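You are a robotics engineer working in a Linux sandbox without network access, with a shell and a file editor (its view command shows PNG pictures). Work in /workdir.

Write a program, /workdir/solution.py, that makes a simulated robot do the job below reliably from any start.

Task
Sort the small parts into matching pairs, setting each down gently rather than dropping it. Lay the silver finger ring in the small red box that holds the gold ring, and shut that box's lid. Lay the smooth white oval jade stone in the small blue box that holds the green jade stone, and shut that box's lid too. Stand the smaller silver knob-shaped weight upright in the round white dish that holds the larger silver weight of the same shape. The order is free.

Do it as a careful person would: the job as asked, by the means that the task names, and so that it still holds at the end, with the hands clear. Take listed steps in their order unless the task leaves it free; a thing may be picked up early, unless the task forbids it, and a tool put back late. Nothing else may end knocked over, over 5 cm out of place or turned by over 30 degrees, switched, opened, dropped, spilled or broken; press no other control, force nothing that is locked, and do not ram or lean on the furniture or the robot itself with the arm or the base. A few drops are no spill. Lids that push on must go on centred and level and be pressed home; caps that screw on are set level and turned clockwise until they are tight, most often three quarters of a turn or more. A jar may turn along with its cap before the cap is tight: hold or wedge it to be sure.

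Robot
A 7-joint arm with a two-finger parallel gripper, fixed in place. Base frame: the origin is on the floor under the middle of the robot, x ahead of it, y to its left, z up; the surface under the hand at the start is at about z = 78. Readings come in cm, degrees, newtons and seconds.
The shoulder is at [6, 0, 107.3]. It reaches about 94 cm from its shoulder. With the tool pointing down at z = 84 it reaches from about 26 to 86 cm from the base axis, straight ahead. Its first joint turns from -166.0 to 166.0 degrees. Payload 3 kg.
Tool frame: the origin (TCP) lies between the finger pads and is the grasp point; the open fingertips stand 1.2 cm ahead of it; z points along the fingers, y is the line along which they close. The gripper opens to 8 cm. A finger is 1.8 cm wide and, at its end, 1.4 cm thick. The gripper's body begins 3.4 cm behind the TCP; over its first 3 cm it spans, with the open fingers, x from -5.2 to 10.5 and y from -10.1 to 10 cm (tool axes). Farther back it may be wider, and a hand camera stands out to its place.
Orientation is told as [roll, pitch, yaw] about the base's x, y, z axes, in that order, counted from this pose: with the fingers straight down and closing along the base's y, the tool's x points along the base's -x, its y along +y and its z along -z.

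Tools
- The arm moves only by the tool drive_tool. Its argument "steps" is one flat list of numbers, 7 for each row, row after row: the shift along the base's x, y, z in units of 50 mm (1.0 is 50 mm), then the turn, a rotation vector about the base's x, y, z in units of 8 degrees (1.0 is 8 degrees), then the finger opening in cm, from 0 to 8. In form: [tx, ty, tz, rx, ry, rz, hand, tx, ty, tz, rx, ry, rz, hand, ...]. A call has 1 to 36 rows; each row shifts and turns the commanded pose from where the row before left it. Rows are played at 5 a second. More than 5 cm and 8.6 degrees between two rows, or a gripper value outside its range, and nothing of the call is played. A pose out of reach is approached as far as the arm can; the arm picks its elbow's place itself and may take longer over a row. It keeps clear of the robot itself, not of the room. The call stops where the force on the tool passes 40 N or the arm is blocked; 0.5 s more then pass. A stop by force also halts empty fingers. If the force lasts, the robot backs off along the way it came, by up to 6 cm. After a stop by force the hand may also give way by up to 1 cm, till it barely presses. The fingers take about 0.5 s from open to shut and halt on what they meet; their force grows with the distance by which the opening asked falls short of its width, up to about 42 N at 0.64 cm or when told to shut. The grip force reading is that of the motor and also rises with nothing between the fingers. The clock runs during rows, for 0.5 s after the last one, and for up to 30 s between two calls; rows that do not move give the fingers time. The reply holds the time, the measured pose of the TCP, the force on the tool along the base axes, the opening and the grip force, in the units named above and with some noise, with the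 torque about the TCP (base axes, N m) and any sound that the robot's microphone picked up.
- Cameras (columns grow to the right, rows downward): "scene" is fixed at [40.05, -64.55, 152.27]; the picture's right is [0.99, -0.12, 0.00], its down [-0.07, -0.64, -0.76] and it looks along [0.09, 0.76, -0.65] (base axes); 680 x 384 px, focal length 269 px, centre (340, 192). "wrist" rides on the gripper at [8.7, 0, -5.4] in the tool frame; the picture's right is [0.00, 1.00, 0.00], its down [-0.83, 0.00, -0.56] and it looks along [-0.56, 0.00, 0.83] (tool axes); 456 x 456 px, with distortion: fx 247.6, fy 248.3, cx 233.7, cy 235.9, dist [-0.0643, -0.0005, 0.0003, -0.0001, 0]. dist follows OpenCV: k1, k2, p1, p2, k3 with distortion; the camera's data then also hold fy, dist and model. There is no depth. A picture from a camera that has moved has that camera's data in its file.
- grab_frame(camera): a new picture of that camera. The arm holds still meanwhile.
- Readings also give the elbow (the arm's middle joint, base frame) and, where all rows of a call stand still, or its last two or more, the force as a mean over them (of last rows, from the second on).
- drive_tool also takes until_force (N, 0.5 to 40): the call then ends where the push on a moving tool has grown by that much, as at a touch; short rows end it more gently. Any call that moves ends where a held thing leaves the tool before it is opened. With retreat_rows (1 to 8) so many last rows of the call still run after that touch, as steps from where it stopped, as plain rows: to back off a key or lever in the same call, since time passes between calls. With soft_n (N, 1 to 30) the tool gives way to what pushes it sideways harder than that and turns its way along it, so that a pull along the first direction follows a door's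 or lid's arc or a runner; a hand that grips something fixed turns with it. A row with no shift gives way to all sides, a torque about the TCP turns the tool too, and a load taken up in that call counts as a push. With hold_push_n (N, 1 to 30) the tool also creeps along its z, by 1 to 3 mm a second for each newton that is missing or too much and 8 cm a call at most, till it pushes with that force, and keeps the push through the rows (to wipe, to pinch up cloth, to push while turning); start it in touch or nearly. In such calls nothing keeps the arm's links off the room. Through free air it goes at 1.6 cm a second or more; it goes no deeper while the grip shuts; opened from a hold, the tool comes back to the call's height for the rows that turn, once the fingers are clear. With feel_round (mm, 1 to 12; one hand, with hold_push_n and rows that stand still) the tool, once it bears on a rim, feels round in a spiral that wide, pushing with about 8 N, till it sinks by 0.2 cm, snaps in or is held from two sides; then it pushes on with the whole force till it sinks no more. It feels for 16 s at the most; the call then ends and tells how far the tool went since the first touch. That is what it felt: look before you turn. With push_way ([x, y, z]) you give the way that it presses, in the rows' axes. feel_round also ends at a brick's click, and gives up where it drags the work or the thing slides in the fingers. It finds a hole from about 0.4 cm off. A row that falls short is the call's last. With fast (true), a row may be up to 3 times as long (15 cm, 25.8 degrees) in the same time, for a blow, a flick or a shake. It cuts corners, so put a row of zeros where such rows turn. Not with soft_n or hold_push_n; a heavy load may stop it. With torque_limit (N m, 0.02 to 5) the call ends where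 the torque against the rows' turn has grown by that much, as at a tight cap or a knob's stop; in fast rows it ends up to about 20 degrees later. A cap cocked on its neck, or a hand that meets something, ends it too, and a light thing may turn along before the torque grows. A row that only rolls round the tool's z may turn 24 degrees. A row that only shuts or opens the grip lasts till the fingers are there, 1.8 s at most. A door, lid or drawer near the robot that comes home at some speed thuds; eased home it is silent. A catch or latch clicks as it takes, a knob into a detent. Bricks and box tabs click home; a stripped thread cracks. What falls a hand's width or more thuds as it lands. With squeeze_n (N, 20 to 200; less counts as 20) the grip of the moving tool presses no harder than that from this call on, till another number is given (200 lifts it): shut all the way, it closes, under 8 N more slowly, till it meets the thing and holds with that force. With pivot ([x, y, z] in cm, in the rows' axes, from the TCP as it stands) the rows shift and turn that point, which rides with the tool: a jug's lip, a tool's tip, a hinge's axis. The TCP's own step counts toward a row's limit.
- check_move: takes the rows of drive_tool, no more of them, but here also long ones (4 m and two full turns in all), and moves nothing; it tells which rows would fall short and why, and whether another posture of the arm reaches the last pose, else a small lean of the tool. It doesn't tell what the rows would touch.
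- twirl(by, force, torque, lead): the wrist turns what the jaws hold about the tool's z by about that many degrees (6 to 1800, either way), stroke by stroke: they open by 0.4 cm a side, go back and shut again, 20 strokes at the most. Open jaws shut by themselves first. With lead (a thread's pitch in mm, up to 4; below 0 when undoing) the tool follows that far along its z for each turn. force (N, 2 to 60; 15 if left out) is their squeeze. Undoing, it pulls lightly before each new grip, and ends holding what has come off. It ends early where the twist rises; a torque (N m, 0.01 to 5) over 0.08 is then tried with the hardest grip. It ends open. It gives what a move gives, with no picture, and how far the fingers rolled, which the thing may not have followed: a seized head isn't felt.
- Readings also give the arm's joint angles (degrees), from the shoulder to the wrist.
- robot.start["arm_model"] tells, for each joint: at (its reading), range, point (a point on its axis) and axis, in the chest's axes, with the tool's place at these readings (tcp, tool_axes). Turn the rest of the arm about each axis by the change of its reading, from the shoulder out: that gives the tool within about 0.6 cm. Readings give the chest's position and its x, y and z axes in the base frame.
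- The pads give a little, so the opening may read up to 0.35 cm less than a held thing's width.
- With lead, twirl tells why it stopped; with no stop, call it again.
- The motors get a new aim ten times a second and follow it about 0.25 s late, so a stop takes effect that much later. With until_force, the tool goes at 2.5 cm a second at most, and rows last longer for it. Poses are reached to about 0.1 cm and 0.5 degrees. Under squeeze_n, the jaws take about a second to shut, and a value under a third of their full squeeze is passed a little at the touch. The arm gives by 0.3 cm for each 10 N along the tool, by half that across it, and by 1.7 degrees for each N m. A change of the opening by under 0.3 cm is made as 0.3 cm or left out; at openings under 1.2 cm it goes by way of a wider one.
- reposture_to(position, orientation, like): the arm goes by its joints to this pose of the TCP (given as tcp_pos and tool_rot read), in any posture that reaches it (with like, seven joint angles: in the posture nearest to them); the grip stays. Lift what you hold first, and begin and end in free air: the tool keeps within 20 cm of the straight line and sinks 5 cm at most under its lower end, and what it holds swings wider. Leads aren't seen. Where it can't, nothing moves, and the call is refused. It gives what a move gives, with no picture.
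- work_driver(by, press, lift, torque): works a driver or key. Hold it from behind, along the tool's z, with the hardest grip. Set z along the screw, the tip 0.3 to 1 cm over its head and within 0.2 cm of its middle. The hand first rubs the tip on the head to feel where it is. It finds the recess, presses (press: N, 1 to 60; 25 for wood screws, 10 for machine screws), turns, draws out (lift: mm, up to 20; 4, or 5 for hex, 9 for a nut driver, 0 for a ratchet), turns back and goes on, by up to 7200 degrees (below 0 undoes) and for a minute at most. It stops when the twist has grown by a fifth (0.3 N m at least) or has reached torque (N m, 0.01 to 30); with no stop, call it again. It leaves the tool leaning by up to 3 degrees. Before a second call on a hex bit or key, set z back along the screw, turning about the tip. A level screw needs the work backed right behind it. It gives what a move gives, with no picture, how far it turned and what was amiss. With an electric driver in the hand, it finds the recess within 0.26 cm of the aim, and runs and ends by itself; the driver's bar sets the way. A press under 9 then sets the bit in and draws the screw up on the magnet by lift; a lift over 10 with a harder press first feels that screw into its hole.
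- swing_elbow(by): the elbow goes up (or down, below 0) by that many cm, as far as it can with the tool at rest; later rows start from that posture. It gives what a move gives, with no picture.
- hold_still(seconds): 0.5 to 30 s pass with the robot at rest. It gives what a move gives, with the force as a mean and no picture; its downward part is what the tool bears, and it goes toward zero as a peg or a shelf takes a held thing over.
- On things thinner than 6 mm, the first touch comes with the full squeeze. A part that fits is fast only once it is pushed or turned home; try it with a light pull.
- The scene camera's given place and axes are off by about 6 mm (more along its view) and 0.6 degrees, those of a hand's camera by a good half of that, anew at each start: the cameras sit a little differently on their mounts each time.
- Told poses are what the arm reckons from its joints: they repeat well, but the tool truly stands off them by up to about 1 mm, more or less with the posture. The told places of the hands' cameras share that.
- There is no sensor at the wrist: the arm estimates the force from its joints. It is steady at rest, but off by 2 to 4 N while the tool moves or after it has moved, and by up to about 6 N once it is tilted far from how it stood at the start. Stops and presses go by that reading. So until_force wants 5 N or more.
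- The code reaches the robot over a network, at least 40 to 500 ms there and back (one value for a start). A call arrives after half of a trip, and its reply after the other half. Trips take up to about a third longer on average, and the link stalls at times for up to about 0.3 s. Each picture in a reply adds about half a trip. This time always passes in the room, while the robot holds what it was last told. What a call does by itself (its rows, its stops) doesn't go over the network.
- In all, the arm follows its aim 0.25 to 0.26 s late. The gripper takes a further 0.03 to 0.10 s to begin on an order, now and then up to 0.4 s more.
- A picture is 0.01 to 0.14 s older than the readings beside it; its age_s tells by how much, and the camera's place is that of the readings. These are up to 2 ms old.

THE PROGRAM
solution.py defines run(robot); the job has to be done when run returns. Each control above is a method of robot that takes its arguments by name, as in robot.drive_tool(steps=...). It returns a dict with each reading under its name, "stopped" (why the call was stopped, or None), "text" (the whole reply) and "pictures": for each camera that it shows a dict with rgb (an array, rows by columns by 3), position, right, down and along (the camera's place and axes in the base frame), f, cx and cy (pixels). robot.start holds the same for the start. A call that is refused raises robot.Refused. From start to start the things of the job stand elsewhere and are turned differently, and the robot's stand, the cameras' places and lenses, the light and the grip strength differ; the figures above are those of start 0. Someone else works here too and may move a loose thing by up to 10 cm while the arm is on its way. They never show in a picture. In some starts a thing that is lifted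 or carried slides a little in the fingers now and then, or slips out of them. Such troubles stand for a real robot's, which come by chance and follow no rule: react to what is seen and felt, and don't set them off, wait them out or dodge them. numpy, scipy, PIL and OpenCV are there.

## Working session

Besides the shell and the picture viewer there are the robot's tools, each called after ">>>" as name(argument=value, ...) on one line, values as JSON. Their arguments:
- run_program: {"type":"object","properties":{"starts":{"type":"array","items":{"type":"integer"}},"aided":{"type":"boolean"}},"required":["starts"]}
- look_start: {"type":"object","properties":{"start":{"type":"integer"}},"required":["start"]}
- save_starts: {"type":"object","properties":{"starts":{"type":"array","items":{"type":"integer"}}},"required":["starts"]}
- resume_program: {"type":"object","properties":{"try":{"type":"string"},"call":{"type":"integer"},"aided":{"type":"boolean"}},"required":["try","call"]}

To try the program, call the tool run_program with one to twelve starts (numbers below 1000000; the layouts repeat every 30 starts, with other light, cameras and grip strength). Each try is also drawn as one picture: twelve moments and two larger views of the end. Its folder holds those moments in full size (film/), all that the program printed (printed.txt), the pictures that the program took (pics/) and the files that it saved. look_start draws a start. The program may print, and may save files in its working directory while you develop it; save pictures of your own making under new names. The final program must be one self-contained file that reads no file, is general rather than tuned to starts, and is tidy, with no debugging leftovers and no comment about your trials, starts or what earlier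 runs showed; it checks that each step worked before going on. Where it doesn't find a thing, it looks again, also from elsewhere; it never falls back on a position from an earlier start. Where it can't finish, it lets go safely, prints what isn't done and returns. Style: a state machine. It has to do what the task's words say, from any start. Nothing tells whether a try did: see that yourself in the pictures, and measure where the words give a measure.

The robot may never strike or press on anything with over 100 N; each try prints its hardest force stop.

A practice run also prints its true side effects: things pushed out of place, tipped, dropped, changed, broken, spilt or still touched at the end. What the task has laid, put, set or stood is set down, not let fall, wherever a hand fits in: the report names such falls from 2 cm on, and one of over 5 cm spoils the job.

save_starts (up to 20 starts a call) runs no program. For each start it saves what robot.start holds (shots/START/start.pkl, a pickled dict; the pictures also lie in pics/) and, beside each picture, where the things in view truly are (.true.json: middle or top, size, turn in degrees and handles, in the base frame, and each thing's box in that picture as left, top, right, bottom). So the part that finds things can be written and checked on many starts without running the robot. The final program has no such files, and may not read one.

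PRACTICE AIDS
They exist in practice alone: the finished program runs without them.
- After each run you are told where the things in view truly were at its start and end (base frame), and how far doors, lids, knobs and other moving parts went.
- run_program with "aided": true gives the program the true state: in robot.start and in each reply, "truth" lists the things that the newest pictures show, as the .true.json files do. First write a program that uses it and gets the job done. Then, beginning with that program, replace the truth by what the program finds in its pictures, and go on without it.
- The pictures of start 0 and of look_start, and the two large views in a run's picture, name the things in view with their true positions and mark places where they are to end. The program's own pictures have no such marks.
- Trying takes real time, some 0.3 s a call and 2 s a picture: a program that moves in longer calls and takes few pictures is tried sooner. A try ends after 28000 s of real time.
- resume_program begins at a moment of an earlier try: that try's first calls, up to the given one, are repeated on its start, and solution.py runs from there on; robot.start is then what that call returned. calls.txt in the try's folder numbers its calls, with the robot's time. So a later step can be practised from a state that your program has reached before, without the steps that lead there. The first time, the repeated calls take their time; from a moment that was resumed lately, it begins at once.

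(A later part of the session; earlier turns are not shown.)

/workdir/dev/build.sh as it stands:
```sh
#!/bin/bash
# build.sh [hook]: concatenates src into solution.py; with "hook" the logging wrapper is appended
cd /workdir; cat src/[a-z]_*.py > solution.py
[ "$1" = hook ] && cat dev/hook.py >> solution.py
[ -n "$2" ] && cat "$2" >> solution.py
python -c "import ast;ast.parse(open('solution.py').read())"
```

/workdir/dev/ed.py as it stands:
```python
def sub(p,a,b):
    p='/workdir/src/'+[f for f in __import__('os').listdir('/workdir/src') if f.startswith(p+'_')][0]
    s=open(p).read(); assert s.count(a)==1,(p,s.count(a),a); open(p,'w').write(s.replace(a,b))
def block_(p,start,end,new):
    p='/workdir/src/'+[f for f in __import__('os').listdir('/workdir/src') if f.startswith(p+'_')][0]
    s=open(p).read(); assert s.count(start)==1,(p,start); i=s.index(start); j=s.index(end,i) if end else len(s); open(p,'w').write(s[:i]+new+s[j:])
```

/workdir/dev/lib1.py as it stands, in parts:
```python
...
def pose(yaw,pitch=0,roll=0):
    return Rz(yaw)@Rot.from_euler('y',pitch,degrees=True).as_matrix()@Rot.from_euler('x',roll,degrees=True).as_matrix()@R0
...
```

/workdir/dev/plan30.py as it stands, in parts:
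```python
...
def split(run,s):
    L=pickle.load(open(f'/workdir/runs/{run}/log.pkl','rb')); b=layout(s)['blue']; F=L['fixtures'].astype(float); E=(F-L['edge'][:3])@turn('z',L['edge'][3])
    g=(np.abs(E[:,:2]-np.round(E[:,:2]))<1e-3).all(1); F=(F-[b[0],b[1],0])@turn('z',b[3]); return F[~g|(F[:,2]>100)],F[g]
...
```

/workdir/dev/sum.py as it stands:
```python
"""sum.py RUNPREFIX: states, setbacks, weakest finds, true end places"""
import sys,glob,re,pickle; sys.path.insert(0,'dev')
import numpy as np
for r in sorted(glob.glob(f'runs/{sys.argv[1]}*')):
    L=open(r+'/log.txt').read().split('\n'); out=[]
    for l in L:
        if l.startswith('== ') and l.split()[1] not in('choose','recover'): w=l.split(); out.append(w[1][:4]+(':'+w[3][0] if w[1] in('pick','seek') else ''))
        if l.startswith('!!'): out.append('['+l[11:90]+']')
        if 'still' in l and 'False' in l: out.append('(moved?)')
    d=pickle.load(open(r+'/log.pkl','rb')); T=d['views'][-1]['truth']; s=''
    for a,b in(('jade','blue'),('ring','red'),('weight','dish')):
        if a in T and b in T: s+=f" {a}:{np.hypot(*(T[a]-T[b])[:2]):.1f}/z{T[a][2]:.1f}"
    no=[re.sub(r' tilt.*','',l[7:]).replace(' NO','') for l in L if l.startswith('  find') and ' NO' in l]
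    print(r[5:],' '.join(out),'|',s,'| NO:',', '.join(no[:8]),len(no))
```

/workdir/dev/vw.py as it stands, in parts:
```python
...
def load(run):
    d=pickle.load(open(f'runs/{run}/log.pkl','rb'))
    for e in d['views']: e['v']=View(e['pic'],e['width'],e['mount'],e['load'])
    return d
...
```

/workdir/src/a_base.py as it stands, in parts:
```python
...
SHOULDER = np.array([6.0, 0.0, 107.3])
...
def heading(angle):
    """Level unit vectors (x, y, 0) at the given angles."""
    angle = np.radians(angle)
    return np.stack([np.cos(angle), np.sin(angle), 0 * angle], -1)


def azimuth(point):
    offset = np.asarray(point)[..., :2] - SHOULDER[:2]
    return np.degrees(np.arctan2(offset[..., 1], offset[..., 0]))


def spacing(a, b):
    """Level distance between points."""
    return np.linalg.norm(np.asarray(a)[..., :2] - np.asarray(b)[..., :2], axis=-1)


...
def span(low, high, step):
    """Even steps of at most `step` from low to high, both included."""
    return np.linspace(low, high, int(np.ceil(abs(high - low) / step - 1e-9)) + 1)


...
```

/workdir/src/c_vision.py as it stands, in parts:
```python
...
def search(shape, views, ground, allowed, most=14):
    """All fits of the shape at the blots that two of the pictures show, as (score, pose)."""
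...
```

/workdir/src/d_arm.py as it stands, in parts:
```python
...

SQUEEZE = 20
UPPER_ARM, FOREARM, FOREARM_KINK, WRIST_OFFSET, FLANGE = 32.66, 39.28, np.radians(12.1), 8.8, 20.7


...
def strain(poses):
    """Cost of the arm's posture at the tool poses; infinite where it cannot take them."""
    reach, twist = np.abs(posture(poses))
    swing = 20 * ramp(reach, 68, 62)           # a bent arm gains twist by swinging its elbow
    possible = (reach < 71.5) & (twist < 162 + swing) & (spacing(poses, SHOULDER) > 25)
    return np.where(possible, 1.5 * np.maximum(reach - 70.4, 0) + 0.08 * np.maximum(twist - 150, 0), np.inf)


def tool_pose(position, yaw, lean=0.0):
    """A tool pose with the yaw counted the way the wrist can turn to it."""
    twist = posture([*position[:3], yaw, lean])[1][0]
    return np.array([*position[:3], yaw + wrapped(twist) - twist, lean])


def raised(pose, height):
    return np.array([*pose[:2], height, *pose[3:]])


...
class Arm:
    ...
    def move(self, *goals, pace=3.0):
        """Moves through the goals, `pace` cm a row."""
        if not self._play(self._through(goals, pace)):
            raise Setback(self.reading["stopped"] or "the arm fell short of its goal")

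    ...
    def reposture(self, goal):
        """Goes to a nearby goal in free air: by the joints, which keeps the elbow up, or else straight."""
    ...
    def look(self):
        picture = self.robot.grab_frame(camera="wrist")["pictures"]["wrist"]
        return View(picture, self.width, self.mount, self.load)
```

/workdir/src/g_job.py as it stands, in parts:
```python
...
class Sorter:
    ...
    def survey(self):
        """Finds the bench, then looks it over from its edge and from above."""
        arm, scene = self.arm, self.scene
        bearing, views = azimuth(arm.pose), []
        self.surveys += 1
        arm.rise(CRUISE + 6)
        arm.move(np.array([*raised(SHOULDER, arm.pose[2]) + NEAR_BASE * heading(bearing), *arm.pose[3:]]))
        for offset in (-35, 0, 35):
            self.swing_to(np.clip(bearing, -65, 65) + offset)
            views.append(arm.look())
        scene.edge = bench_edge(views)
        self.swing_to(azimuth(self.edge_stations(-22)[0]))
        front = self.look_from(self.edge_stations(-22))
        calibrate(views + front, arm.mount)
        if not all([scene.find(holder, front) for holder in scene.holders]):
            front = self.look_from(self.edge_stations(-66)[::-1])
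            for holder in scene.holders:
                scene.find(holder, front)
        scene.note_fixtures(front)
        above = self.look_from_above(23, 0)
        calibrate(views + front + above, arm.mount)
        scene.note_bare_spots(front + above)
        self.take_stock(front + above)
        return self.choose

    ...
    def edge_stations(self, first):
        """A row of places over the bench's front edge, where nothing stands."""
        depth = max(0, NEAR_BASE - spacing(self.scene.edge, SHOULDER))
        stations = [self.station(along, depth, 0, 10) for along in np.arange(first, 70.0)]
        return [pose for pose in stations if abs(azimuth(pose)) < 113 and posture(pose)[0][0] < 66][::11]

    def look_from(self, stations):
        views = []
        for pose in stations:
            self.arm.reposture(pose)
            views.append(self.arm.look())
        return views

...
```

>>> run_program(starts=[108,235,226,263,245,247], aided=true)

```text
start 108: the program ran to its end; ended at 413 s after 184 calls; force stops 0; side effects: none; picture: runs/032_start108/film.png
truly, at the start (base frame, cm): ring middle [9.9, 46.2, 78.4], turned -14.0 degrees; stone box middle [18.8, 61.8, 79.3], turned -24.0 degrees; red box lid middle [21.0, 66.6, 84.5], turned to 105.0 degrees (shut 0.0, open 105.0); jade stone middle [25.4, 76.3, 78.9], turned 148.0 degrees; stone box middle [42.0, 54.0, 79.3], turned 0.0 degrees; blue box lid middle [42.0, 59.3, 84.5], turned to 105.0 degrees (shut 0.0, open 105.0); test weight middle [73.1, 52.2, 79.6], turned -74.0 degrees; gel dish top [60.0, 54.0, 78.4], turned 0.0 degrees; zoom knob middle [-9.9, 65.9, 111.9], turned to 0.0 degrees (shut 0.0, open 180.0); focus knob middle [-14.8, 63.5, 97.7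], turned to -0.8 degrees (shut -90.0, open 180.0); microscope lamp switch middle [-7.8, 59.4, 81.5], turned to -12.0 degrees (shut -12.0, open 12.0); microscope head middle [-16.1, 70.2, 112.2], slid to -0.0 (shut -0.6, open 1.2); gem microscope middle [-13.7, 75.5, 91.1], turned 0.0 degrees; ring middle [17.6, 62.1, 78.8], turned -24.0 degrees
truly, at the end (base frame, cm): stone box middle [18.8, 61.9, 79.3], turned -25.0 degrees; red box lid middle [18.6, 61.5, 81.4], turned to -0.0 degrees (shut 0.0, open 105.0); stone box middle [42.1, 54.1, 79.3], turned 0.0 degrees; blue box lid middle [42.1, 53.6, 81.4], turned to -0.0 degrees (shut 0.0, open 105.0); test weight middle [61.3, 53.1, 80.0], turned 8.0 degrees; gel dish top [60.0, 54.0, 78.4], turned 0.0 degrees; test weight middle [58.5, 54.0, 80.4], turned 0.0 degrees; desiccant dish middle [60.0, 54.0, 80.0], turned 0.0 degrees; diamond tester power button middle [58.0, 70.5, 80.1], slid to -0.0 (shut 0.0, open 0.2); reference mirror middle [50.0, 70.0, 79.0], turned 0.0 degrees; diamond tester middle [63.1, 70.5, 79.0], turned 0.0 degrees; turquoise stone middle [43.0, 71.2, 78.8], turned 101.0 degrees; loupe middle [58.1, 77.3, 78.8], turned 12.0 degrees; ruby stone middle [36.4, 70.6, 79.0], turned 54.0 degrees; sapphire stone middle [42.5, 76.3, 78.9], turned -71.0 degrees; rubber stamp middle [77.5, 71.0, 81.9], turned -17.0 degrees
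truly, parts that move: red box lid turns from 0 (shut) to 105 (open) degrees: 105 at the start, -0 to 105 on the way, -0 at the end; blue box lid turns from 0 (shut) to 105 (open) degrees: 105 at the start, -0 to 105 on the way, -0 at the end; zoom knob turns from 0 (shut) to 180 (open) degrees: 0 at the start, 0 to 0 on the way, 0 at the end; focus knob turns from -90 (shut) to 180 (open) degrees: -0.8 at the start, -0.8 to -0.8 on the way, -0.8 at the end; microscope lamp switch turns from -12 (shut) to 12 (open) degrees: -12 at the start, -12 to -12 on the way, -12 at the end; microscope head slides from -6 (shut) to 12 (open) mm: -0 at the start, -0 to -0 on the way, -0 at the end; cabinet plus button slides from 0 (shut) to 2 (open) mm: -0 at the start, -0 to -0 on the way, -0 at the end; cabinet minus button slides from 0 (shut) to 2 (open) mm: -0 at the start, -0 to -0 on the way, -0 at the end

start 235: the program ran to its end; ended at 409 s after 189 calls; force stops 0; side effects: none; picture: runs/032_start235/film.png
truly, at the start (base frame, cm): ring middle [15.7, 58.1, 78.4], turned -62.0 degrees; stone box middle [8.9, 47.7, 79.3], turned 69.0 degrees; red box lid middle [4.0, 49.6, 84.5], turned to 105.0 degrees (shut 0.0, open 105.0); jade stone middle [20.4, 71.3, 78.9], turned 148.0 degrees; stone box middle [37.0, 49.0, 79.3], turned 0.0 degrees; blue box lid middle [37.0, 54.3, 84.5], turned to 105.0 degrees (shut 0.0, open 105.0); test weight middle [54.2, 36.8, 79.6], turned -64.0 degrees; gel dish top [55.0, 49.0, 78.4], turned 0.0 degrees; test weight middle [53.5, 49.0, 80.4], turned 0.0 degrees; desiccant dish middle [55.0, 49.0, 80.0], turned 0.0 degrees; jade stone middle [36.0, 49.0, 78.9], turned 0.0 degrees
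truly, at the end (base frame, cm): stone box middle [8.9, 47.8, 79.3], turned 68.0 degrees; red box lid middle [9.4, 47.6, 81.4], turned to -0.0 degrees (shut 0.0, open 105.0); stone box middle [37.1, 49.2, 79.3], turned 0.0 degrees; blue box lid middle [37.1, 48.7, 81.4], turned to -0.0 degrees (shut 0.0, open 105.0); test weight middle [56.3, 49.2, 80.0], turned -42.0 degrees; gel dish top [55.0, 49.0, 78.4], turned 0.0 degrees; test weight middle [53.5, 49.0, 80.4], turned 0.0 degrees; desiccant dish middle [55.0, 49.0, 80.0], turned 0.0 degrees; diamond tester power button middle [53.0, 65.5, 80.1], slid to -0.0 (shut 0.0, open 0.2); reference mirror middle [45.0, 65.0, 79.0], turned 0.0 degrees; diamond tester middle [58.1, 65.5, 79.0], turned 0.0 degrees; turquoise stone middle [38.0, 66.2, 78.8], turned 101.0 degrees; loupe middle [53.1, 72.3, 78.8], turned 12.0 degrees; ruby stone middle [31.4, 65.6, 79.0], turned 54.0 degrees; sapphire stone middle [37.5, 71.3, 78.9], turned -71.0 degrees; quartz stone middle [32.4, 70.7, 79.0], turned -118.0 degrees
truly, parts that move: red box lid turns from 0 (shut) to 105 (open) degrees: 105 at the start, -0 to 105 on the way, -0 at the end; blue box lid turns from 0 (shut) to 105 (open) degrees: 105 at the start, -0 to 105 on the way, -0 at the end; zoom knob turns from 0 (shut) to 180 (open) degrees: 0 at the start, 0 to 0 on the way, 0 at the end; focus knob turns from -90 (shut) to 180 (open) degrees: -0.8 at the start, -0.8 to -0.8 on the way, -0.8 at the end; microscope lamp switch turns from -12 (shut) to 12 (open) degrees: -12 at the start, -12 to -12 on the way, -12 at the end; microscope head slides from -6 (shut) to 12 (open) mm: -0 at the start, -0 to -0 on the way, -0 at the end; diamond tester power button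 slides from 0 (shut) to 2 (open) mm: -0 at the start, -0 to -0 on the way, -0 at the end; tare button slides from 0 (shut) to 2 (open) mm: -0 at the start, -0 to -0 on the way, -0 at the end

start 226: the program ran to its end; ended at 379 s after 182 calls; force stops 0; side effects: none; picture: runs/032_start226/film.png
truly, at the start (base frame, cm): ring middle [44.4, 17.6, 78.4], turned 142.0 degrees; stone box middle [38.0, 29.5, 79.3], turned 37.0 degrees; red box lid middle [34.8, 33.7, 84.5], turned to 105.0 degrees (shut 0.0, open 105.0); jade stone middle [64.9, 36.0, 78.9], turned 103.0 degrees; stone box middle [60.8, 8.5, 79.3], turned -45.0 degrees; blue box lid middle [64.6, 12.2, 84.5], turned to 105.0 degrees (shut 0.0, open 105.0); test weight middle [73.1, -16.7, 79.6], turned 114.0 degrees; gel dish top [73.5, -4.2, 78.4], turned -45.0 degrees; ring middle [37.1, 28.6, 78.8], turned 37.0 degrees; zoom knob middle [32.5, 53.6, 111.9], turned to 0.0 degrees (shut 0.0, open 180.0); focus knob middle [27.4, 55.4, 97.7], turned to -0.8 degrees (shut -90.0, open 180.0); microscope lamp switch middle [29.4, 47.5, 81.5], turned to -12.0 degrees (shut -12.0, open 12.0); test ticket middle [56.9, 40.0, 78.0], turned -42.0 degrees; amethyst stone middle [65.4, 27.9, 79.1], turned -38.0 degrees; microscope head middle [31.1, 61.0, 112.2], slid to -0.0 (shut -0.6, open 1.2); jade stone middle [60.1, 9.2, 78.9], turned -45.0 degrees
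truly, at the end (base frame, cm): stone box middle [38.0, 29.5, 79.3], turned 37.0 degrees; red box lid middle [38.3, 29.1, 81.4], turned to -0.0 degrees (shut 0.0, open 105.0); stone box middle [60.9, 8.5, 79.3], turned -45.0 degrees; blue box lid middle [60.5, 8.2, 81.4], turned to -0.0 degrees (shut 0.0, open 105.0); test weight middle [74.6, -4.5, 80.0], turned -162.0 degrees; gel dish top [73.6, -4.2, 78.4], turned -45.0 degrees; test weight middle [72.5, -3.2, 80.4], turned -45.0 degrees; desiccant dish middle [73.6, -4.2, 80.0], turned -45.0 degrees; diamond tester power button middle [83.8, 8.8, 80.1], slid to -0.0 (shut 0.0, open 0.2); reference mirror middle [77.8, 14.1, 79.0], turned -45.0 degrees; diamond tester middle [87.4, 5.3, 79.0], turned -45.0 degrees; turquoise stone middle [73.6, 19.9, 78.8], turned 56.0 degrees; loupe middle [88.7, 13.6, 78.8], turned -33.0 degrees; ruby stone middle [68.6, 24.2, 79.0], turned 9.0 degrees; sapphire stone middle [76.9, 23.9, 78.9], turned -116.0 degrees; rubber stamp middle [97.9, -4.6, 81.9], turned -62.0 degrees
truly, parts that move: red box lid turns from 0 (shut) to 105 (open) degrees: 105 at the start, -0 to 105 on the way, -0 at the end; blue box lid turns from 0 (shut) to 105 (open) degrees: 105 at the start, -0 to 105 on the way, -0 at the end; zoom knob turns from 0 (shut) to 180 (open) degrees: 0 at the start, 0 to 0 on the way, 0 at the end; focus knob turns from -90 (shut) to 180 (open) degrees: -0.8 at the start, -0.8 to -0.8 on the way, -0.8 at the end; microscope lamp switch turns from -12 (shut) to 12 (open) degrees: -12 at the start, -12 to -12 on the way, -12 at the end; microscope head slides from -6 (shut) to 12 (open) mm: -0 at the start, -0 to -0 on the way, -0 at the end; cabinet plus button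 slides from 0 (shut) to 2 (open) mm: -0 at the start, -0 to -0 on the way, -0 at the end; cabinet minus button slides from 0 (shut) to 2 (open) mm: -0 at the start, -0 to -0 on the way, -0 at the end

start 263: the program ran to its end; ended at 367 s after 175 calls; force stops 0; side effects: none; picture: runs/032_start263/film.png
truly, at the start (base frame, cm): stone box middle [18.9, 48.2, 79.3], turned -77.0 degrees; red box lid middle [24.1, 49.4, 84.5], turned to 105.0 degrees (shut 0.0, open 105.0); stone box middle [47.0, 49.0, 79.3], turned 0.0 degrees; blue box lid middle [47.0, 54.3, 84.5], turned to 105.0 degrees (shut 0.0, open 105.0); test weight middle [72.6, 36.7, 79.6], turned -105.0 degrees; gel dish top [65.0, 49.0, 78.4], turned 0.0 degrees; jade stone middle [46.0, 49.0, 78.9], turned 0.0 degrees; test weight middle [63.5, 49.0, 80.4], turned 0.0 degrees; desiccant dish middle [65.0, 49.0, 80.0], turned 0.0 degrees
truly, at the end (base frame, cm): stone box middle [18.9, 48.3, 79.3], turned -77.0 degrees; red box lid middle [18.4, 48.2, 81.4], turned to -0.0 degrees (shut 0.0, open 105.0); stone box middle [47.1, 49.1, 79.3], turned 0.0 degrees; blue box lid middle [47.1, 48.6, 81.4], turned to -0.0 degrees (shut 0.0, open 105.0); test weight middle [66.0, 48.1, 80.0], turned -59.0 degrees; gel dish top [65.0, 49.0, 78.4], turned 0.0 degrees; test weight middle [63.5, 49.0, 80.4], turned 0.0 degrees; desiccant dish middle [65.0, 49.0, 80.0], turned 0.0 degrees; diamond tester power button middle [63.0, 65.5, 80.1], slid to -0.0 (shut 0.0, open 0.2); reference mirror middle [55.0, 65.0, 79.0], turned 0.0 degrees; diamond tester middle [68.1, 65.5, 79.0], turned 0.0 degrees; turquoise stone middle [48.0, 66.2, 78.8], turned 101.0 degrees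; loupe middle [63.1, 72.3, 78.8], turned 12.0 degrees; sapphire stone middle [47.5, 71.3, 78.9], turned -71.0 degrees; ruby stone middle [41.4, 65.6, 79.0], turned 54.0 degrees; rubber stamp middle [82.5, 66.0, 81.9], turned -17.0 degrees
truly, parts that move: red box lid turns from 0 (shut) to 105 (open) degrees: 105 at the start, -0 to 105 on the way, -0 at the end; blue box lid turns from 0 (shut) to 105 (open) degrees: 105 at the start, -0 to 105 on the way, -0 at the end; zoom knob turns from 0 (shut) to 180 (open) degrees: 0 at the start, 0 to 0 on the way, 0 at the end; focus knob turns from -90 (shut) to 180 (open) degrees: -0.8 at the start, -0.8 to -0.8 on the way, -0.8 at the end; microscope head slides from -6 (shut) to 12 (open) mm: -0 at the start, -0 to -0 on the way, -0 at the end; microscope lamp switch turns from -12 (shut) to 12 (open) degrees: -12 at the start, -12 to -12 on the way, -12 at the end; cabinet plus button slides from 0 (shut) to 2 (open) mm: -0 at the start, -0 to -0 on the way, -0 at the end; cabinet minus button slides from 0 (shut) to 2 (open) mm: -0 at the start, -0 to -0 on the way, -0 at the end

start 245: the program ran to its end; ended at 379 s after 193 calls; force stops 0; side effects: none; picture: runs/032_start245/film.png
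truly, at the start (base frame, cm): ring middle [10.7, 42.1, 78.4], turned 138.0 degrees; stone box middle [16.3, 56.8, 79.3], turned 157.0 degrees; red box lid middle [14.2, 51.9, 84.5], turned to 105.0 degrees (shut 0.0, open 105.0); jade stone middle [25.4, 76.3, 78.9], turned 148.0 degrees; stone box middle [42.0, 54.0, 79.3], turned 0.0 degrees; blue box lid middle [42.0, 59.3, 84.5], turned to 105.0 degrees (shut 0.0, open 105.0); test weight middle [68.2, 55.5, 79.6], turned -40.0 degrees; gel dish top [60.0, 54.0, 78.4], turned 0.0 degrees; zoom knob middle [-9.9, 65.9, 111.9], turned to 0.0 degrees (shut 0.0, open 180.0); ring middle [17.5, 56.5, 78.8], turned 157.0 degrees; focus knob middle [-14.8, 63.5, 97.7], turned to -0.8 degrees (shut -90.0, open 180.0); microscope lamp switch middle [-7.8, 59.4, 81.5], turned to -12.0 degrees (shut -12.0, open 12.0); microscope head middle [-16.1, 70.2, 112.2], slid to -0.0 (shut -0.6, open 1.2); jade stone middle [41.0, 54.0, 78.9], turned 0.0 degrees
truly, at the end (base frame, cm): stone box middle [16.3, 56.8, 79.3], turned 157.0 degrees; red box lid middle [16.5, 57.2, 81.4], turned to -0.0 degrees (shut 0.0, open 105.0); stone box middle [42.0, 54.1, 79.3], turned 0.0 degrees; blue box lid middle [42.0, 53.6, 81.4], turned to -0.0 degrees (shut 0.0, open 105.0); test weight middle [61.2, 53.3, 80.0], turned -110.0 degrees; gel dish top [60.0, 54.0, 78.4], turned 0.0 degrees; test weight middle [58.5, 54.0, 80.4], turned 0.0 degrees; desiccant dish middle [60.0, 54.0, 80.0], turned 0.0 degrees; diamond tester power button middle [58.0, 70.5, 80.1], slid to -0.0 (shut 0.0, open 0.2); reference mirror middle [50.0, 70.0, 79.0], turned 0.0 degrees; diamond tester middle [63.1, 70.5, 79.0], turned 0.0 degrees; turquoise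 stone middle [43.0, 71.2, 78.8], turned 101.0 degrees; loupe middle [58.1, 77.3, 78.8], turned 12.0 degrees; ruby stone middle [36.4, 70.6, 79.0], turned 54.0 degrees; sapphire stone middle [42.5, 76.3, 78.9], turned -71.0 degrees; rubber stamp middle [77.5, 71.0, 81.9], turned -17.0 degrees
truly, parts that move: red box lid turns from 0 (shut) to 105 (open) degrees: 105 at the start, -0 to 105 on the way, -0 at the end; blue box lid turns from 0 (shut) to 105 (open) degrees: 105 at the start, -0 to 105 on the way, -0 at the end; zoom knob turns from 0 (shut) to 180 (open) degrees: 0 at the start, 0 to 0 on the way, 0 at the end; focus knob turns from -90 (shut) to 180 (open) degrees: -0.8 at the start, -0.8 to -0.8 on the way, -0.8 at the end; microscope lamp switch turns from -12 (shut) to 12 (open) degrees: -12 at the start, -12 to -12 on the way, -12 at the end; microscope head slides from -6 (shut) to 12 (open) mm: -0 at the start, -0 to -0 on the way, -0 at the end; cabinet plus button slides from 0 (shut) to 2 (open) mm: -0 at the start, -0 to -0 on the way, -0 at the end; cabinet minus button slides from 0 (shut) to 2 (open) mm: -0 at the start, -0 to -0 on the way, -0 at the end

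start 247: the program ran to its end; ended at 3 s after 2 calls; force stops 0; side effects: none; picture: runs/032_start247/film.png
truly, at the start (base frame, cm): ring middle [17.8, 50.0, 78.4], turned 95.0 degrees; stone box middle [13.9, 62.3, 79.3], turned 8.0 degrees; red box lid middle [13.1, 67.6, 84.5], turned to 105.0 degrees (shut 0.0, open 105.0); jade stone middle [25.4, 76.3, 78.9], turned 148.0 degrees; stone box middle [42.0, 54.0, 79.3], turned 0.0 degrees; blue box lid middle [42.0, 59.3, 84.5], turned to 105.0 degrees (shut 0.0, open 105.0); test weight middle [55.8, 43.8, 79.6], turned -153.0 degrees; gel dish top [60.0, 54.0, 78.4], turned 0.0 degrees; focus knob middle [-14.8, 63.5, 97.7], turned to -0.8 degrees (shut -90.0, open 180.0); zoom knob middle [-9.9, 65.9, 111.9], turned to 0.0 degrees (shut 0.0, open 180.0); microscope lamp switch middle [-7.8, 59.4, 81.5], turned to -12.0 degrees (shut -12.0, open 12.0); microscope head middle [-16.1, 70.2, 112.2], slid to -0.0 (shut -0.6, open 1.2); gem microscope middle [-13.7, 75.5, 91.1], turned 0.0 degrees; ring middle [12.7, 61.9, 78.8], turned 8.0 degrees
truly, at the end (base frame, cm): ring middle [17.8, 50.0, 78.4], turned 95.0 degrees; stone box middle [13.9, 62.3, 79.3], turned 8.0 degrees; red box lid middle [13.1, 67.6, 84.5], turned to 105.0 degrees (shut 0.0, open 105.0); jade stone middle [25.4, 76.3, 78.9], turned 148.0 degrees; stone box middle [42.0, 54.0, 79.3], turned 0.0 degrees; blue box lid middle [42.0, 59.3, 84.5], turned to 105.0 degrees (shut 0.0, open 105.0); test weight middle [55.8, 43.8, 79.6], turned -153.0 degrees; gel dish top [60.0, 54.0, 78.4], turned 0.0 degrees; focus knob middle [-14.8, 63.5, 97.7], turned to -0.8 degrees (shut -90.0, open 180.0); zoom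 knob middle [-9.9, 65.9, 111.9], turned to 0.0 degrees (shut 0.0, open 180.0); microscope lamp switch middle [-7.8, 59.4, 81.5], turned to -12.0 degrees (shut -12.0, open 12.0); microscope head middle [-16.1, 70.2, 112.2], slid to -0.0 (shut -0.6, open 1.2); gem microscope middle [-13.7, 75.5, 91.1], turned 0.0 degrees; ring middle [12.7, 61.9, 78.8], turned 8.0 degrees
truly, parts that move: red box lid turns from 0 (shut) to 105 (open) degrees: 105 at the start, 105 to 105 on the way, 105 at the end; blue box lid turns from 0 (shut) to 105 (open) degrees: 105 at the start, 105 to 105 on the way, 105 at the end; focus knob turns from -90 (shut) to 180 (open) degrees: -0.8 at the start, -0.8 to -0.8 on the way, -0.8 at the end; zoom knob turns from 0 (shut) to 180 (open) degrees: 0 at the start, 0 to 0 on the way, 0 at the end; microscope lamp switch turns from -12 (shut) to 12 (open) degrees: -12 at the start, -12 to -12 on the way, -12 at the end; microscope head slides from -6 (shut) to 12 (open) mm: -0 at the start, -0 to -0 on the way, -0 at the end
survey: the arm fell short of its goal
survey: the arm fell short of its goal
seek: neither the boxes nor the dish are to be seen
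seek: neither the boxes nor the dish are to be seen
seek: neither the boxes nor the dish are to be seen
seek: neither the boxes nor the dish are to be seen
seek: neither the boxes nor the dish are to be seen
seek: neither the boxes nor the dish are to be seen
seek: neither the boxes nor the dish are to be seen
seek: neither the boxes nor the dish are to be seen
seek: neither the boxes nor the dish are to be seen
seek: neither the boxes nor the dish are to be seen
seek: neither the boxes nor the dish are to be seen
seek: neither the boxes nor the dish are to be seen
seek: neither the boxes nor the dish are to be seen
seek: neither the boxes nor the dish are to be seen
seek: neither the boxes nor the dish are to be seen
seek: neither the boxes nor the dish are to be seen
seek: neither the boxes nor the dish are to be seen
seek: neither the boxes nor the dish are to be seen
seek: neither the boxes nor the dish are to be seen
seek: neither the boxes nor the dish are to be seen
seek: neither the boxes nor the dish are to be seen
seek: neither the boxes nor the dish are to be seen
seek: neither the boxes nor the dish are to be seen
seek: neither the boxes nor the dish are to be seen
Not done: the white jade is not in the blue box.
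Not done: the blue box is not shut.
Not done: the silver ring is not in the red box.
Not done: the red box is not shut.
Not done: the small weight is not in the white dish.
```

```bash
cd /workdir && head -8 runs/032_start247/log.txt | cut -c1-420; python dev/sum.py 032 2>&1 | head -5 | cut -c1-300; python - <<'E'
import pickle,glob,numpy as np
for f in sorted(glob.glob('shots/*/start.pkl'),key=lambda s:int(s.split('/')[1]))[:40]:
    s=pickle.load(open(f,'rb')); print(f.split('/')[1],np.round(s['tcp_pos']).tolist(),np.round(s['tool_rot']).tolist(),np.round(s['joint angles']).astype(int).tolist())
E
```

```text
== survey  cpu 0
   #1 t2 call 4  [-10.32, 36.21, 105.32] [0.0, 0.0, 0.0] F [-1.0, 1.4, -0.8] w 8.0 0.0 q3 -11.6 q7 119.0  ["out of reach, approached as far as the arm can: row 2 (row 2: the arm would meet the robot's body; short by 1.7 cm and 0.0 degrees)"]
!! SETBACK survey the arm fell short of its goal
== survey  cpu 0
   #2 t2 call 3  [-10.33, 36.24, 105.32] [0.0, 0.0, 0.0] F [-1.2, 1.3, -0.9] w 8.0 0.0 q3 -11.6 q7 119.0  
!! SETBACK survey the arm fell short of its goal
== choose  cpu 0
== seek white jade cpu 0
032_start108 surv pick:r plac veri shut pick:j plac veri shut pick:w plac veri fini |  jade:2.3/z78.0 ring:1.4/z78.1 weight:1.6/z78.4 | NO:  0
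032_start226 surv pick:r plac veri shut pick:j plac veri shut pick:w plac veri fini |  jade:1.4/z78.1 ring:1.9/z78.3 weight:1.0/z78.4 | NO:  0
032_start235 surv pick:r plac veri shut pick:j plac veri shut pick:w (moved?) plac veri fini |  jade:1.2/z78.2 ring:1.8/z78.4 weight:1.3/z78.4 | NO: small weight 0.13, small weight 0.01 2
032_start245 surv pick:r plac veri shut pick:j plac veri shut pick:w plac veri fini |  jade:1.0/z78.3 ring:1.7/z78.4 weight:1.4/z78.4 | NO: large weight 0.13 1
Traceback (most recent call last):
0 [1.0, 56.0, 104.0] [0.0, 0.0, 0.0] [96, 4, 0, 118, 0, 58, 95]
1 [32.0, 39.0, 102.0] [0.0, 0.0, -0.0] [56, -10, 0, 138, 0, 52, 56]
2 [42.0, 28.0, 109.0] [0.0, 0.0, 0.0] [36, -17, 1, 134, 0, 63, 37]
3 [19.0, -52.0, 106.0] [0.0, 0.0, 0.0] [-76, 0, 0, 121, 0, 59, -76]
4 [41.0, 26.0, 104.0] [0.0, 0.0, -0.0] [35, -17, 2, 142, 1, 56, 37]
5 [9.0, 50.0, 111.0] [0.0, 0.0, 0.0] [71, -11, 14, 124, 3, 66, 84]
6 [-5.0, 41.0, 110.0] [0.0, 0.0, 0.0] [74, -26, 28, 138, 13, 66, 94]
7 [20.0, 34.0, 110.0] [0.0, -0.0, -0.0] [67, -35, 1, 147, 1, 68, 68]
8 [42.0, 36.0, 103.0] [0.0, 0.0, 0.0] [45, -4, 0, 129, 0, 55, 45]
9 [44.0, 21.0, 112.0] [0.0, 0.0, 0.0] [28, -21, 1, 133, 0, 68, 29]
10 [35.0, 43.0, 103.0] [0.0, -0.0, 0.0] [56, -2, 0, 126, 0, 55, 56]
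11 [21.0, 37.0, 105.0] [0.0, 0.0, 0.0] [67, -24, 1, 147, 1, 58, 68]
12 [31.0, 40.0, 109.0] [0.0, 0.0, 0.0] [63, -14, -5, 131, -1, 62, 59]
13 [12.0, 47.0, 105.0] [0.0, 0.0, 0.0] [75, -11, 8, 135, 2, 56, 81]
14 [44.0, -26.0, 106.0] [0.0, 0.0, 0.0] [18, -23, -49, 137, -20, 60, -19]
15 [-4.0, 50.0, 107.0] [0.0, 0.0, 0.0] [60, -9, 40, 126, 6, 61, 96]
16 [28.0, 40.0, 105.0] [0.0, 0.0, 0.0] [60, -15, 0, 138, 0, 57, 61]
17 [10.0, 50.0, 103.0] [0.0, 0.0, 0.0] [76, -5, 9, 132, 1, 54, 85]
18 [37.0, 31.0, 108.0] [0.0, 0.0, 0.0] [44, -19, 2, 137, 1, 62, 45]
19 [-12.0, 48.0, 106.0] [0.0, 0.0, 0.0] [56, -9, 52, 127, 8, 59, 104]
20 [44.0, -9.0, 106.0] [0.0, 0.0, 0.0] [-13, -27, -1, 148, 0, 60, -13]
21 [39.0, 12.0, 113.0] [0.0, -0.0, 0.0] [17, -37, 2, 146, 1, 72, 18]
22 [7.0, 37.0, 109.0] [-0.0, 0.0, 0.0] [73, -33, 13, 147, 8, 65, 81]
23 [47.0, 29.0, 109.0] [0.0, 0.0, 0.0] [35, -8, 0, 124, 0, 63, 35]
24 [48.0, -0.0, 105.0] [0.0, 0.0, 0.0] [0, -20, 0, 143, 0, 56, -1]
25 [36.0, 33.0, 111.0] [0.0, 0.0, 0.0] [47, -20, 0, 134, 0, 66, 48]
26 [18.0, 46.0, 111.0] [0.0, 0.0, 0.0] [75, -14, 0, 128, 0, 66, 76]
27 [21.0, 48.0, 107.0] [0.0, 0.0, 0.0] [72, -8, 1, 127, 0, 61, 72]
28 [39.0, 12.0, 104.0] [0.0, 0.0, 0.0] [23, -33, -4, 155, -2, 58, 21]
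29 [16.0, 52.0, 107.0] [0.0, 0.0, 0.0] [79, -2, 0, 122, 0, 60, 79]
```

```bash
cd /workdir && for r in runs/02[5-9]* runs/03*; do [ -f $r/log.txt ] && echo "${r#runs/} $(grep -m1 '#1 ' $r/log.txt | sed 's/.*call [0-9]* *//; s/F \[.*\] w.*q3/q3/' | cut -c1-90)"; done | awk '{print $1,$2,$3,$4,$8,$9,$10,$11,$12}' | sort -k2 -t'[' -n | head -12; cat runs/032_start247/calls.txt; ls runs/032_start247 runs/032_start247/film
```

```text
032_start247 [-10.32, 36.21, 105.32] q3 -11.6 q7 119.0 ["out
025_start41 [-3.38, 31.57, 109.6] q3 10.2 q7 99.8 
029_start108 [-2.99, 31.78, 108.25] q3 13.1 q7 97.4 
032_start108 [-2.97, 31.74, 108.26] q3 13.1 q7 97.4 
025_start60 [-1.37, 32.12, 112.18] q3 20.9 q7 88.3 
028_start94 [-0.01, 32.37, 103.11] q3 31.1 q7 81.1 
031_start228 [3.33, 32.85, 103.09] q3 25.1 q7 79.4 
031_start239 [4.19, 32.91, 104.55] q3 23.9 q7 78.1 
029_start117 [4.53, 32.93, 105.95] q3 24.6 q7 76.7 
029_start109 [6.02, 33.0, 105.03] q3 20.1 q7 77.4 
025_start34 [8.14, 32.87, 110.19] q3 11.2 q7 78.8 
028_start96 [10.04, 32.69, 104.66] q3 5.3 q7 79.9 
1 1.6 s drive_tool
2 2.5 s drive_tool
runs/032_start247:
calls.txt
film
film.png
log.pkl
log.txt
pics
printed.txt
solution.py

runs/032_start247/film:
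00_0s.png
01_0s.png
02_0s.png
03_0s.png
04_0s.png
05_0s.png
06_3s.png
07_3s.png
08_3s.png
09_3s.png
10_3s.png
11_3s.png
```

>>> save_starts(starts=[247,277,307,337,367,397,427,457,246,276,306,336,259,289,319,349,243,273,303,333])

```text
shots/247: start.pkl, pics/000_scene.true.json, pics/000_wrist.true.json
shots/277: start.pkl, pics/000_scene.true.json, pics/000_wrist.true.json
shots/307: start.pkl, pics/000_scene.true.json, pics/000_wrist.true.json
shots/337: start.pkl, pics/000_scene.true.json, pics/000_wrist.true.json
shots/367: start.pkl, pics/000_scene.true.json, pics/000_wrist.true.json
shots/397: start.pkl, pics/000_scene.true.json, pics/000_wrist.true.json
shots/427: start.pkl, pics/000_scene.true.json, pics/000_wrist.true.json
shots/457: start.pkl, pics/000_scene.true.json, pics/000_wrist.true.json
shots/246: start.pkl, pics/000_scene.true.json, pics/000_wrist.true.json
shots/276: start.pkl, pics/000_scene.true.json, pics/000_wrist.true.json
shots/306: start.pkl, pics/000_scene.true.json, pics/000_wrist.true.json
shots/336: start.pkl, pics/000_scene.true.json, pics/000_wrist.true.json
shots/259: start.pkl, pics/000_scene.true.json, pics/000_wrist.true.json
shots/289: start.pkl, pics/000_scene.true.json, pics/000_wrist.true.json
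shots/319: start.pkl, pics/000_scene.true.json, pics/000_wrist.true.json
shots/349: start.pkl, pics/000_scene.true.json, pics/000_wrist.true.json
shots/243: start.pkl, pics/000_scene.true.json, pics/000_wrist.true.json
shots/273: start.pkl, pics/000_scene.true.json, pics/000_wrist.true.json
shots/303: start.pkl, pics/000_scene.true.json, pics/000_wrist.true.json
shots/333: start.pkl, pics/000_scene.true.json, pics/000_wrist.true.json
```

```bash
cd /workdir && python - <<'E'
import pickle,glob,numpy as np
rows=[]
for f in glob.glob('shots/*/start.pkl'):
    s=pickle.load(open(f,'rb')); p=np.array(s['tcp_pos']); az=np.degrees(np.arctan2(p[1],p[0]-6))
    rows.append((round(az),int(f.split('/')[1]),round(np.hypot(p[0]-6,p[1])),round(p[2]),np.round(s['joint angles']).astype(int).tolist()))
rows.sort()
for r in rows[:8]+rows[-16:]: print(r)
print(len(rows))
E
```

```text
(-76, 3, 54, 106, [-76, 0, 0, 121, 0, 59, -76])
(-34, 14, 46, 106, [18, -23, -49, 137, -20, 60, -19])
(-22, 273, 43, 107, [-4, -22, -16, 140, -7, 61, -16])
(-14, 20, 39, 106, [-13, -27, -1, 148, 0, 60, -13])
(-1, 24, 42, 105, [0, -20, 0, 143, 0, 56, -1])
(-1, 243, 46, 108, [0, -16, -1, 134, 0, 62, -1])
(3, 303, 42, 104, [2, -19, 1, 144, 0, 56, 3])
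(4, 333, 43, 105, [3, -18, 0, 142, 0, 56, 4])
(76, 26, 47, 111, [75, -14, 0, 128, 0, 66, 76])
(77, 319, 43, 108, [75, -21, 1, 140, 0, 61, 76])
(79, 29, 53, 107, [79, -2, 0, 122, 0, 60, 79])
(83, 13, 47, 105, [75, -11, 8, 135, 2, 56, 81])
(83, 307, 44, 112, [74, -20, 8, 133, 3, 67, 80])
(86, 5, 50, 111, [71, -11, 14, 124, 3, 66, 84])
(86, 17, 50, 103, [76, -5, 9, 132, 1, 54, 85])
(88, 22, 37, 109, [73, -33, 13, 147, 8, 65, 81])
(89, 246, 51, 111, [63, -9, 25, 123, 4, 66, 86])
(94, 349, 42, 112, [63, -27, 27, 136, 13, 69, 83])
(95, 0, 56, 104, [96, 4, 0, 118, 0, 58, 95])
(101, 15, 51, 107, [60, -9, 40, 126, 6, 61, 96])
(104, 6, 42, 110, [74, -26, 28, 138, 13, 66, 94])
(108, 337, 50, 112, [57, -15, 47, 122, 12, 68, 99])
(110, 19, 51, 106, [56, -9, 52, 127, 8, 59, 104])
(114, 247, 43, 105, [115, -19, 0, 142, 0, 57, 114])
50
```

View /workdir/runs/032_start247/film/11_3s.png

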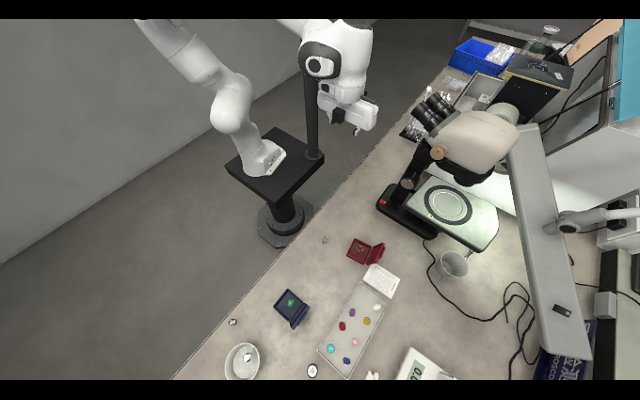

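```bash
cd /workdir && cat > dev/x5.py <<'E'


def run(robot):
    import re
    arm = Arm(robot); out = []
    arm.move(np.array([*raised(SHOULDER, arm.pose[2]) + 33 * heading(np.clip(azimuth(arm.pose), -90, 90)), *arm.pose[3:]]))
    for side in (1, -1):
      for z in (93, 112):
        for yaw in (0, 90, 180):
            line = []
            for y in (28, 32, 36, 40, 44):
                goal = tool_pose([10, side * y, z], side * yaw)
                if y == 28:
                    try:
                        for az in span(azimuth(arm.pose), side * 83, 36)[1:]:
                            arm.reposture(tool_pose(raised(SHOULDER, 112) + 33 * heading(az), az, 0))
                        arm.move(tool_pose([10, side * 30, 112], side * yaw))
                    except Setback as e:
                        line.append(str(e)); break
                d = (goal - arm.pose)[:3] / 5
                rows = [*d, 0, 0, 0, 8] + [-0.3, 0, 0, 0, 0, 0, 8] * 26
                t = robot.check_move(steps=[float(v) for v in rows])['text']
                out.append(f'{side} {z} {yaw} {y}: {t}')
                m = re.search(r'row (\d+)', t)
                line.append((y, 10 - 1.5 * (int(m[1]) - 1), 'body' if 'body' in t else 'other') if m else (y, None))
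            print(side, z, yaw, line)
    open('log.txt', 'w').write('\n'.join(out))
E
dev/build.sh no dev/x5.py
```

```text
(no output)
```

>>> run_program(starts=[247], aided=true)

```text
start 247: the program ran to its end; ended at 78 s after 89 calls; force stops 0; side effects: none; picture: runs/034_start247/film.png
truly, at the start (base frame, cm): ring middle [17.8, 50.0, 78.4], turned 95.0 degrees; stone box middle [13.9, 62.3, 79.3], turned 8.0 degrees; red box lid middle [13.1, 67.6, 84.5], turned to 105.0 degrees (shut 0.0, open 105.0); jade stone middle [25.4, 76.3, 78.9], turned 148.0 degrees; stone box middle [42.0, 54.0, 79.3], turned 0.0 degrees; blue box lid middle [42.0, 59.3, 84.5], turned to 105.0 degrees (shut 0.0, open 105.0); test weight middle [55.8, 43.8, 79.6], turned -153.0 degrees; gel dish top [60.0, 54.0, 78.4], turned 0.0 degrees; focus knob middle [-14.8, 63.5, 97.7], turned to -0.8 degrees (shut -90.0, open 180.0); zoom knob middle [-9.9, 65.9, 111.9], turned to 0.0 degrees (shut 0.0, open 180.0); microscope lamp switch middle [-7.8, 59.4, 81.5], turned to -12.0 degrees (shut -12.0, open 12.0); microscope head middle [-16.1, 70.2, 112.2], slid to -0.0 (shut -0.6, open 1.2); gem microscope middle [-13.7, 75.5, 91.1], turned 0.0 degrees; ring middle [12.7, 61.9, 78.8], turned 8.0 degrees
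truly, at the end (base frame, cm): stone box middle [13.9, 62.3, 79.3], turned 8.0 degrees; red box lid middle [13.1, 67.6, 84.5], turned to 105.0 degrees (shut 0.0, open 105.0); jade stone middle [25.4, 76.3, 78.9], turned 148.0 degrees; stone box middle [42.0, 54.0, 79.3], turned 0.0 degrees; blue box lid middle [42.0, 59.3, 84.5], turned to 105.0 degrees (shut 0.0, open 105.0); test weight middle [55.8, 43.8, 79.6], turned -153.0 degrees; gel dish top [60.0, 54.0, 78.4], turned 0.0 degrees
truly, parts that move: red box lid turns from 0 (shut) to 105 (open) degrees: 105 at the start, 105 to 105 on the way, 105 at the end; blue box lid turns from 0 (shut) to 105 (open) degrees: 105 at the start, 105 to 105 on the way, 105 at the end; focus knob turns from -90 (shut) to 180 (open) degrees: -0.8 at the start, -0.8 to -0.8 on the way, -0.8 at the end; zoom knob turns from 0 (shut) to 180 (open) degrees: 0 at the start, 0 to 0 on the way, 0 at the end; microscope lamp switch turns from -12 (shut) to 12 (open) degrees: -12 at the start, -12 to -12 on the way, -12 at the end; microscope head slides from -6 (shut) to 12 (open) mm: -0 at the start, -0 to -0 on the way, -0 at the end
1 93 0 [(28, -6.5, 'body'), (32, -8.0, 'body'), (36, -11.0, 'body'), (40, -15.5, 'body'), (44, -21.5, 'body')]
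1 93 90 [(28, -12.5, 'body'), (32, -11.0, 'body'), (36, -14.0, 'body'), (40, -17.0, 'body'), (44, None)]
1 93 180 [(28, -12.5, 'body'), (32, -11.0, 'body'), (36, -14.0, 'body'), (40, -17.0, 'body'), (44, None)]
1 112 0 [(28, -6.5, 'body'), (32, -8.0, 'body'), (36, -11.0, 'body'), (40, -15.5, 'body'), (44, -18.5, 'body')]
1 112 90 [(28, -11.0, 'body'), (32, -11.0, 'body'), (36, -14.0, 'body'), (40, -20.0, 'body'), (44, -21.5, 'body')]
1 112 180 [(28, -11.0, 'body'), (32, -11.0, 'body'), (36, -14.0, 'body'), (40, -20.0, 'body'), (44, -21.5, 'body')]
-1 93 0 [(28, None), (32, None), (36, None), (40, None), (44, None)]
-1 93 90 [(28, None), (32, None), (36, None), (40, None), (44, None)]
-1 93 180 [(28, None), (32, None), (36, None), (40, None), (44, None)]
-1 112 0 [(28, None), (32, None), (36, None), (40, None), (44, None)]
-1 112 90 [(28, None), (32, None), (36, None), (40, None), (44, None)]
-1 112 180 [(28, None), (32, None), (36, None), (40, None), (44, None)]
```

```bash
cd /workdir && cat > /tmp/e.py <<'E'
exec(open('dev/ed.py').read())
sub('d','''SQUEEZE = 20
''','''SQUEEZE = 20
POST = 113      # the azimuth at which the arm would meet the post on its stand
''')
sub('d','''& (spacing(poses, SHOULDER) > 25)''','''& (spacing(poses, SHOULDER) > 25) & (azimuth(poses) < POST)''')
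sub('g','''abs(azimuth(pose)) < 113''','''abs(azimuth(pose)) < POST''')
sub('g','''        bearing, views = azimuth(arm.pose), []''','''        bearing, views = min(azimuth(arm.pose), POST - 18), []''')
sub('g','''        for pose in stations:
            self.arm.reposture(pose)
            views.append(self.arm.look())''','''        for pose in stations:
            with contextlib.suppress(Setback):
                self.arm.reposture(pose)
                views.append(self.arm.look())''')
E
python /tmp/e.py; awk 'length > 120 {print FILENAME": "FNR": "length}' src/*.py; cat dev/tab2.py | head -20; python dev/tab2.py | cut -c1-110 | head -32
```

```text
import json,pickle,numpy as np
for s in range(30):
    d=pickle.load(open(f'shots/{s}/start.pkl','rb'))
    th={}
    for c in ('scene','wrist'):
        for t in json.load(open(f'shots/{s}/pics/000_{c}.true.json'))['things']:
            th[(t['name'],tuple(t.get('centre',t.get('top'))))]=t
    L=list(th.values())
    bl=[t for t in L if t['name']=='blue box lid'][0]
    boxes=[t for t in L if t['name']=='stone box']
    bb=min(boxes,key=lambda t:np.hypot(*(np.array(t['centre'])-bl['centre'])[:2]))
    a=np.radians(bb['yaw']);R=np.array([[np.cos(a),np.sin(a)],[-np.sin(a),np.cos(a)]])
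    f=lambda p:np.round(R@(np.array(p[:2])-bb['centre'][:2]),1).tolist()
    rb=[t for t in boxes if t is not bb]
    ring=[t for t in L if t['name']=='ring' and t['centre'][2]<78.6]
    w=[t for t in L if t['name']=='test weight' and t['size'][2]<3.5]
    print(s,'blue',bb['centre'][:2],bb['yaw'],'robot',f([0,0]),'tcp',f(d['tcp_pos']),d['tcp_pos'][2],'| red',[(f(t['centre']),t['yaw']-bb['yaw']) for t in rb],'ring',[f(t['centre']) for t in ring],'w',[f(t['centre']) for t in w], 'cam',f(d['pictures']['scene']['position']))
0 blue [47.0, 59.0] 0.0 robot [-47.0, -59.0] tcp [-46.4, -3.1] 103.92 | red [([-26.2, 6.8], 60.0)] ring [[-11.
1 blue [37.0, 54.0] 0.0 robot [-37.0, -54.0] tcp [-5.2, -15.2] 101.86 | red [([-35.0, -1.4], -139.0)] ring [[0
2 blue [42.0, 49.0] 0.0 robot [-42.0, -49.0] tcp [-0.1, -21.2] 109.41 | red [([-12.9, 7.0], 159.0)] ring [[-29
3 blue [54.0, -42.0] -90.0 robot [-42.0, -54.0] tcp [10.4, -35.3] 105.64 | red [([-38.6, -7.6], 94.0)] ring [[
4 blue [42.0, 59.0] 0.0 robot [-42.0, -59.0] tcp [-1.3, -32.6] 104.32 | red [([-33.4, -8.2], -27.0)] ring [[7.
5 blue [42.0, 54.0] 0.0 robot [-42.0, -54.0] tcp [-32.8, -4.5] 111.06 | red [([-25.7, 2.8], 157.0)] ring [[-31
6 blue [47.0, 49.0] 0.0 robot [-47.0, -49.0] tcp [-51.5, -8.2] 110.05 | red [([-24.8, 1.9], -69.0)] ring [[-23
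7 blue [42.0, 54.0] 0.0 robot [-42.0, -54.0] tcp [-22.4, -20.4] 110.35 | red [([-28.1, 8.3], 8.0)] ring [[-24.
8 blue [42.0, 59.0] 0.0 robot [-42.0, -59.0] tcp [-0.1, -22.5] 103.41 | red [([-29.2, -10.1], 124.0)] ring [[-
9 blue [47.0, 54.0] 0.0 robot [-47.0, -54.0] tcp [-2.8, -32.6] 112.37 | red [([-26.7, 1.7], -179.0)] ring [[-8
10 blue [42.0, 54.0] 0.0 robot [-42.0, -54.0] tcp [-6.6, -10.5] 103.21 | red [([-26.6, 2.9], 107.0)] ring [[9.
11 blue [42.0, 54.0] 0.0 robot [-42.0, -54.0] tcp [-21.4, -16.7] 105.09 | red [([-9.4, 6.4], 66.0)] ring [[-15
12 blue [64.3, 12.0] -45.0 robot [-37.0, -54.0] tcp [-43.2, -3.7] 108.71 | red [([-39.0, 0.2], -129.0)] ring [
13 blue [42.0, 54.0] 0.0 robot [-42.0, -54.0] tcp [-30.0, -7.2] 104.74 | red [([-10.9, 3.0], 74.0)] ring [[3.3
14 blue [49.0, -37.0] -90.0 robot [-37.0, -49.0] tcp [-11.3, -5.4] 105.58 | red [([-38.1, 0.8], 27.0)] ring [[
15 blue [37.0, 59.0] 0.0 robot [-37.0, -59.0] tcp [-41.0, -9.1] 107.33 | red [([-23.5, -9.5], -171.0)] ring [[
16 blue [60.8, 8.5] -45.0 robot [-37.0, -49.0] tcp [-45.0, -1.1] 105.28 | red [([-31.0, -1.3], 82.0)] ring [[-
17 blue [37.0, 54.0] 0.0 robot [-37.0, -54.0] tcp [-27.2, -4.2] 102.65 | red [([-34.7, -9.2], -160.0)] ring [[
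18 blue [42.0, 54.0] 0.0 robot [-42.0, -54.0] tcp [-5.0, -22.6] 108.11 | red [([-23.2, 7.8], -24.0)] ring [[-3
19 blue [42.0, 54.0] 0.0 robot [-42.0, -54.0] tcp [-53.6, -6.1] 106.03 | red [([-37.2, 11.7], 32.0)] ring [[-4
20 blue [67.9, 15.6] -45.0 robot [-37.0, -59.0] tcp [0.4, -34.5] 106.05 | red [([-25.2, -6.9], 57.0)] ring [[-
21 blue [47.0, 59.0] 0.0 robot [-47.0, -59.0] tcp [-7.6, -47.4] 112.53 | red [([-35.6, 0.3], 63.0)] ring [[1.9
22 blue [37.0, 59.0] 0.0 robot [-37.0, -59.0] tcp [-29.6, -21.7] 108.72 | red [([-27.3, 3.2], 10.0)] ring [[-5
23 blue [47.0, 49.0] 0.0 robot [-47.0, -49.0] tcp [0.5, -19.6] 109.19 | red [([-28.1, -0.8], -77.0)] ring [[-1
24 blue [64.3, 4.9] -45.0 robot [-42.0, -48.9] tcp [-7.4, -15.0] 104.67 | red [([-31.5, -3.1], 122.0)] ring [[
25 blue [37.0, 49.0] 0.0 robot [-37.0, -49.0] tcp [-1.2, -16.2] 110.92 | red [([-28.1, -1.3], 69.0)] ring [] w
26 blue [42.0, 54.0] 0.0 robot [-42.0, -54.0] tcp [-24.3, -8.0] 111.04 | red [([-16.6, -5.2], 141.0)] ring [[6
27 blue [47.0, 54.0] 0.0 robot [-47.0, -54.0] tcp [-26.1, -6.1] 107.48 | red [([-37.4, 5.6], -40.0)] ring [[-1
28 blue [47.0, 54.0] 0.0 robot [-47.0, -54.0] tcp [-7.6, -42.3] 104.24 | red [([-37.8, 2.1], -25.0)] ring [[9.
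29 blue [37.0, 49.0] 0.0 robot [-37.0, -49.0] tcp [-21.0, 3.5] 106.71 | red [([-31.6, 9.1], -51.0)] ring [[-9.
```

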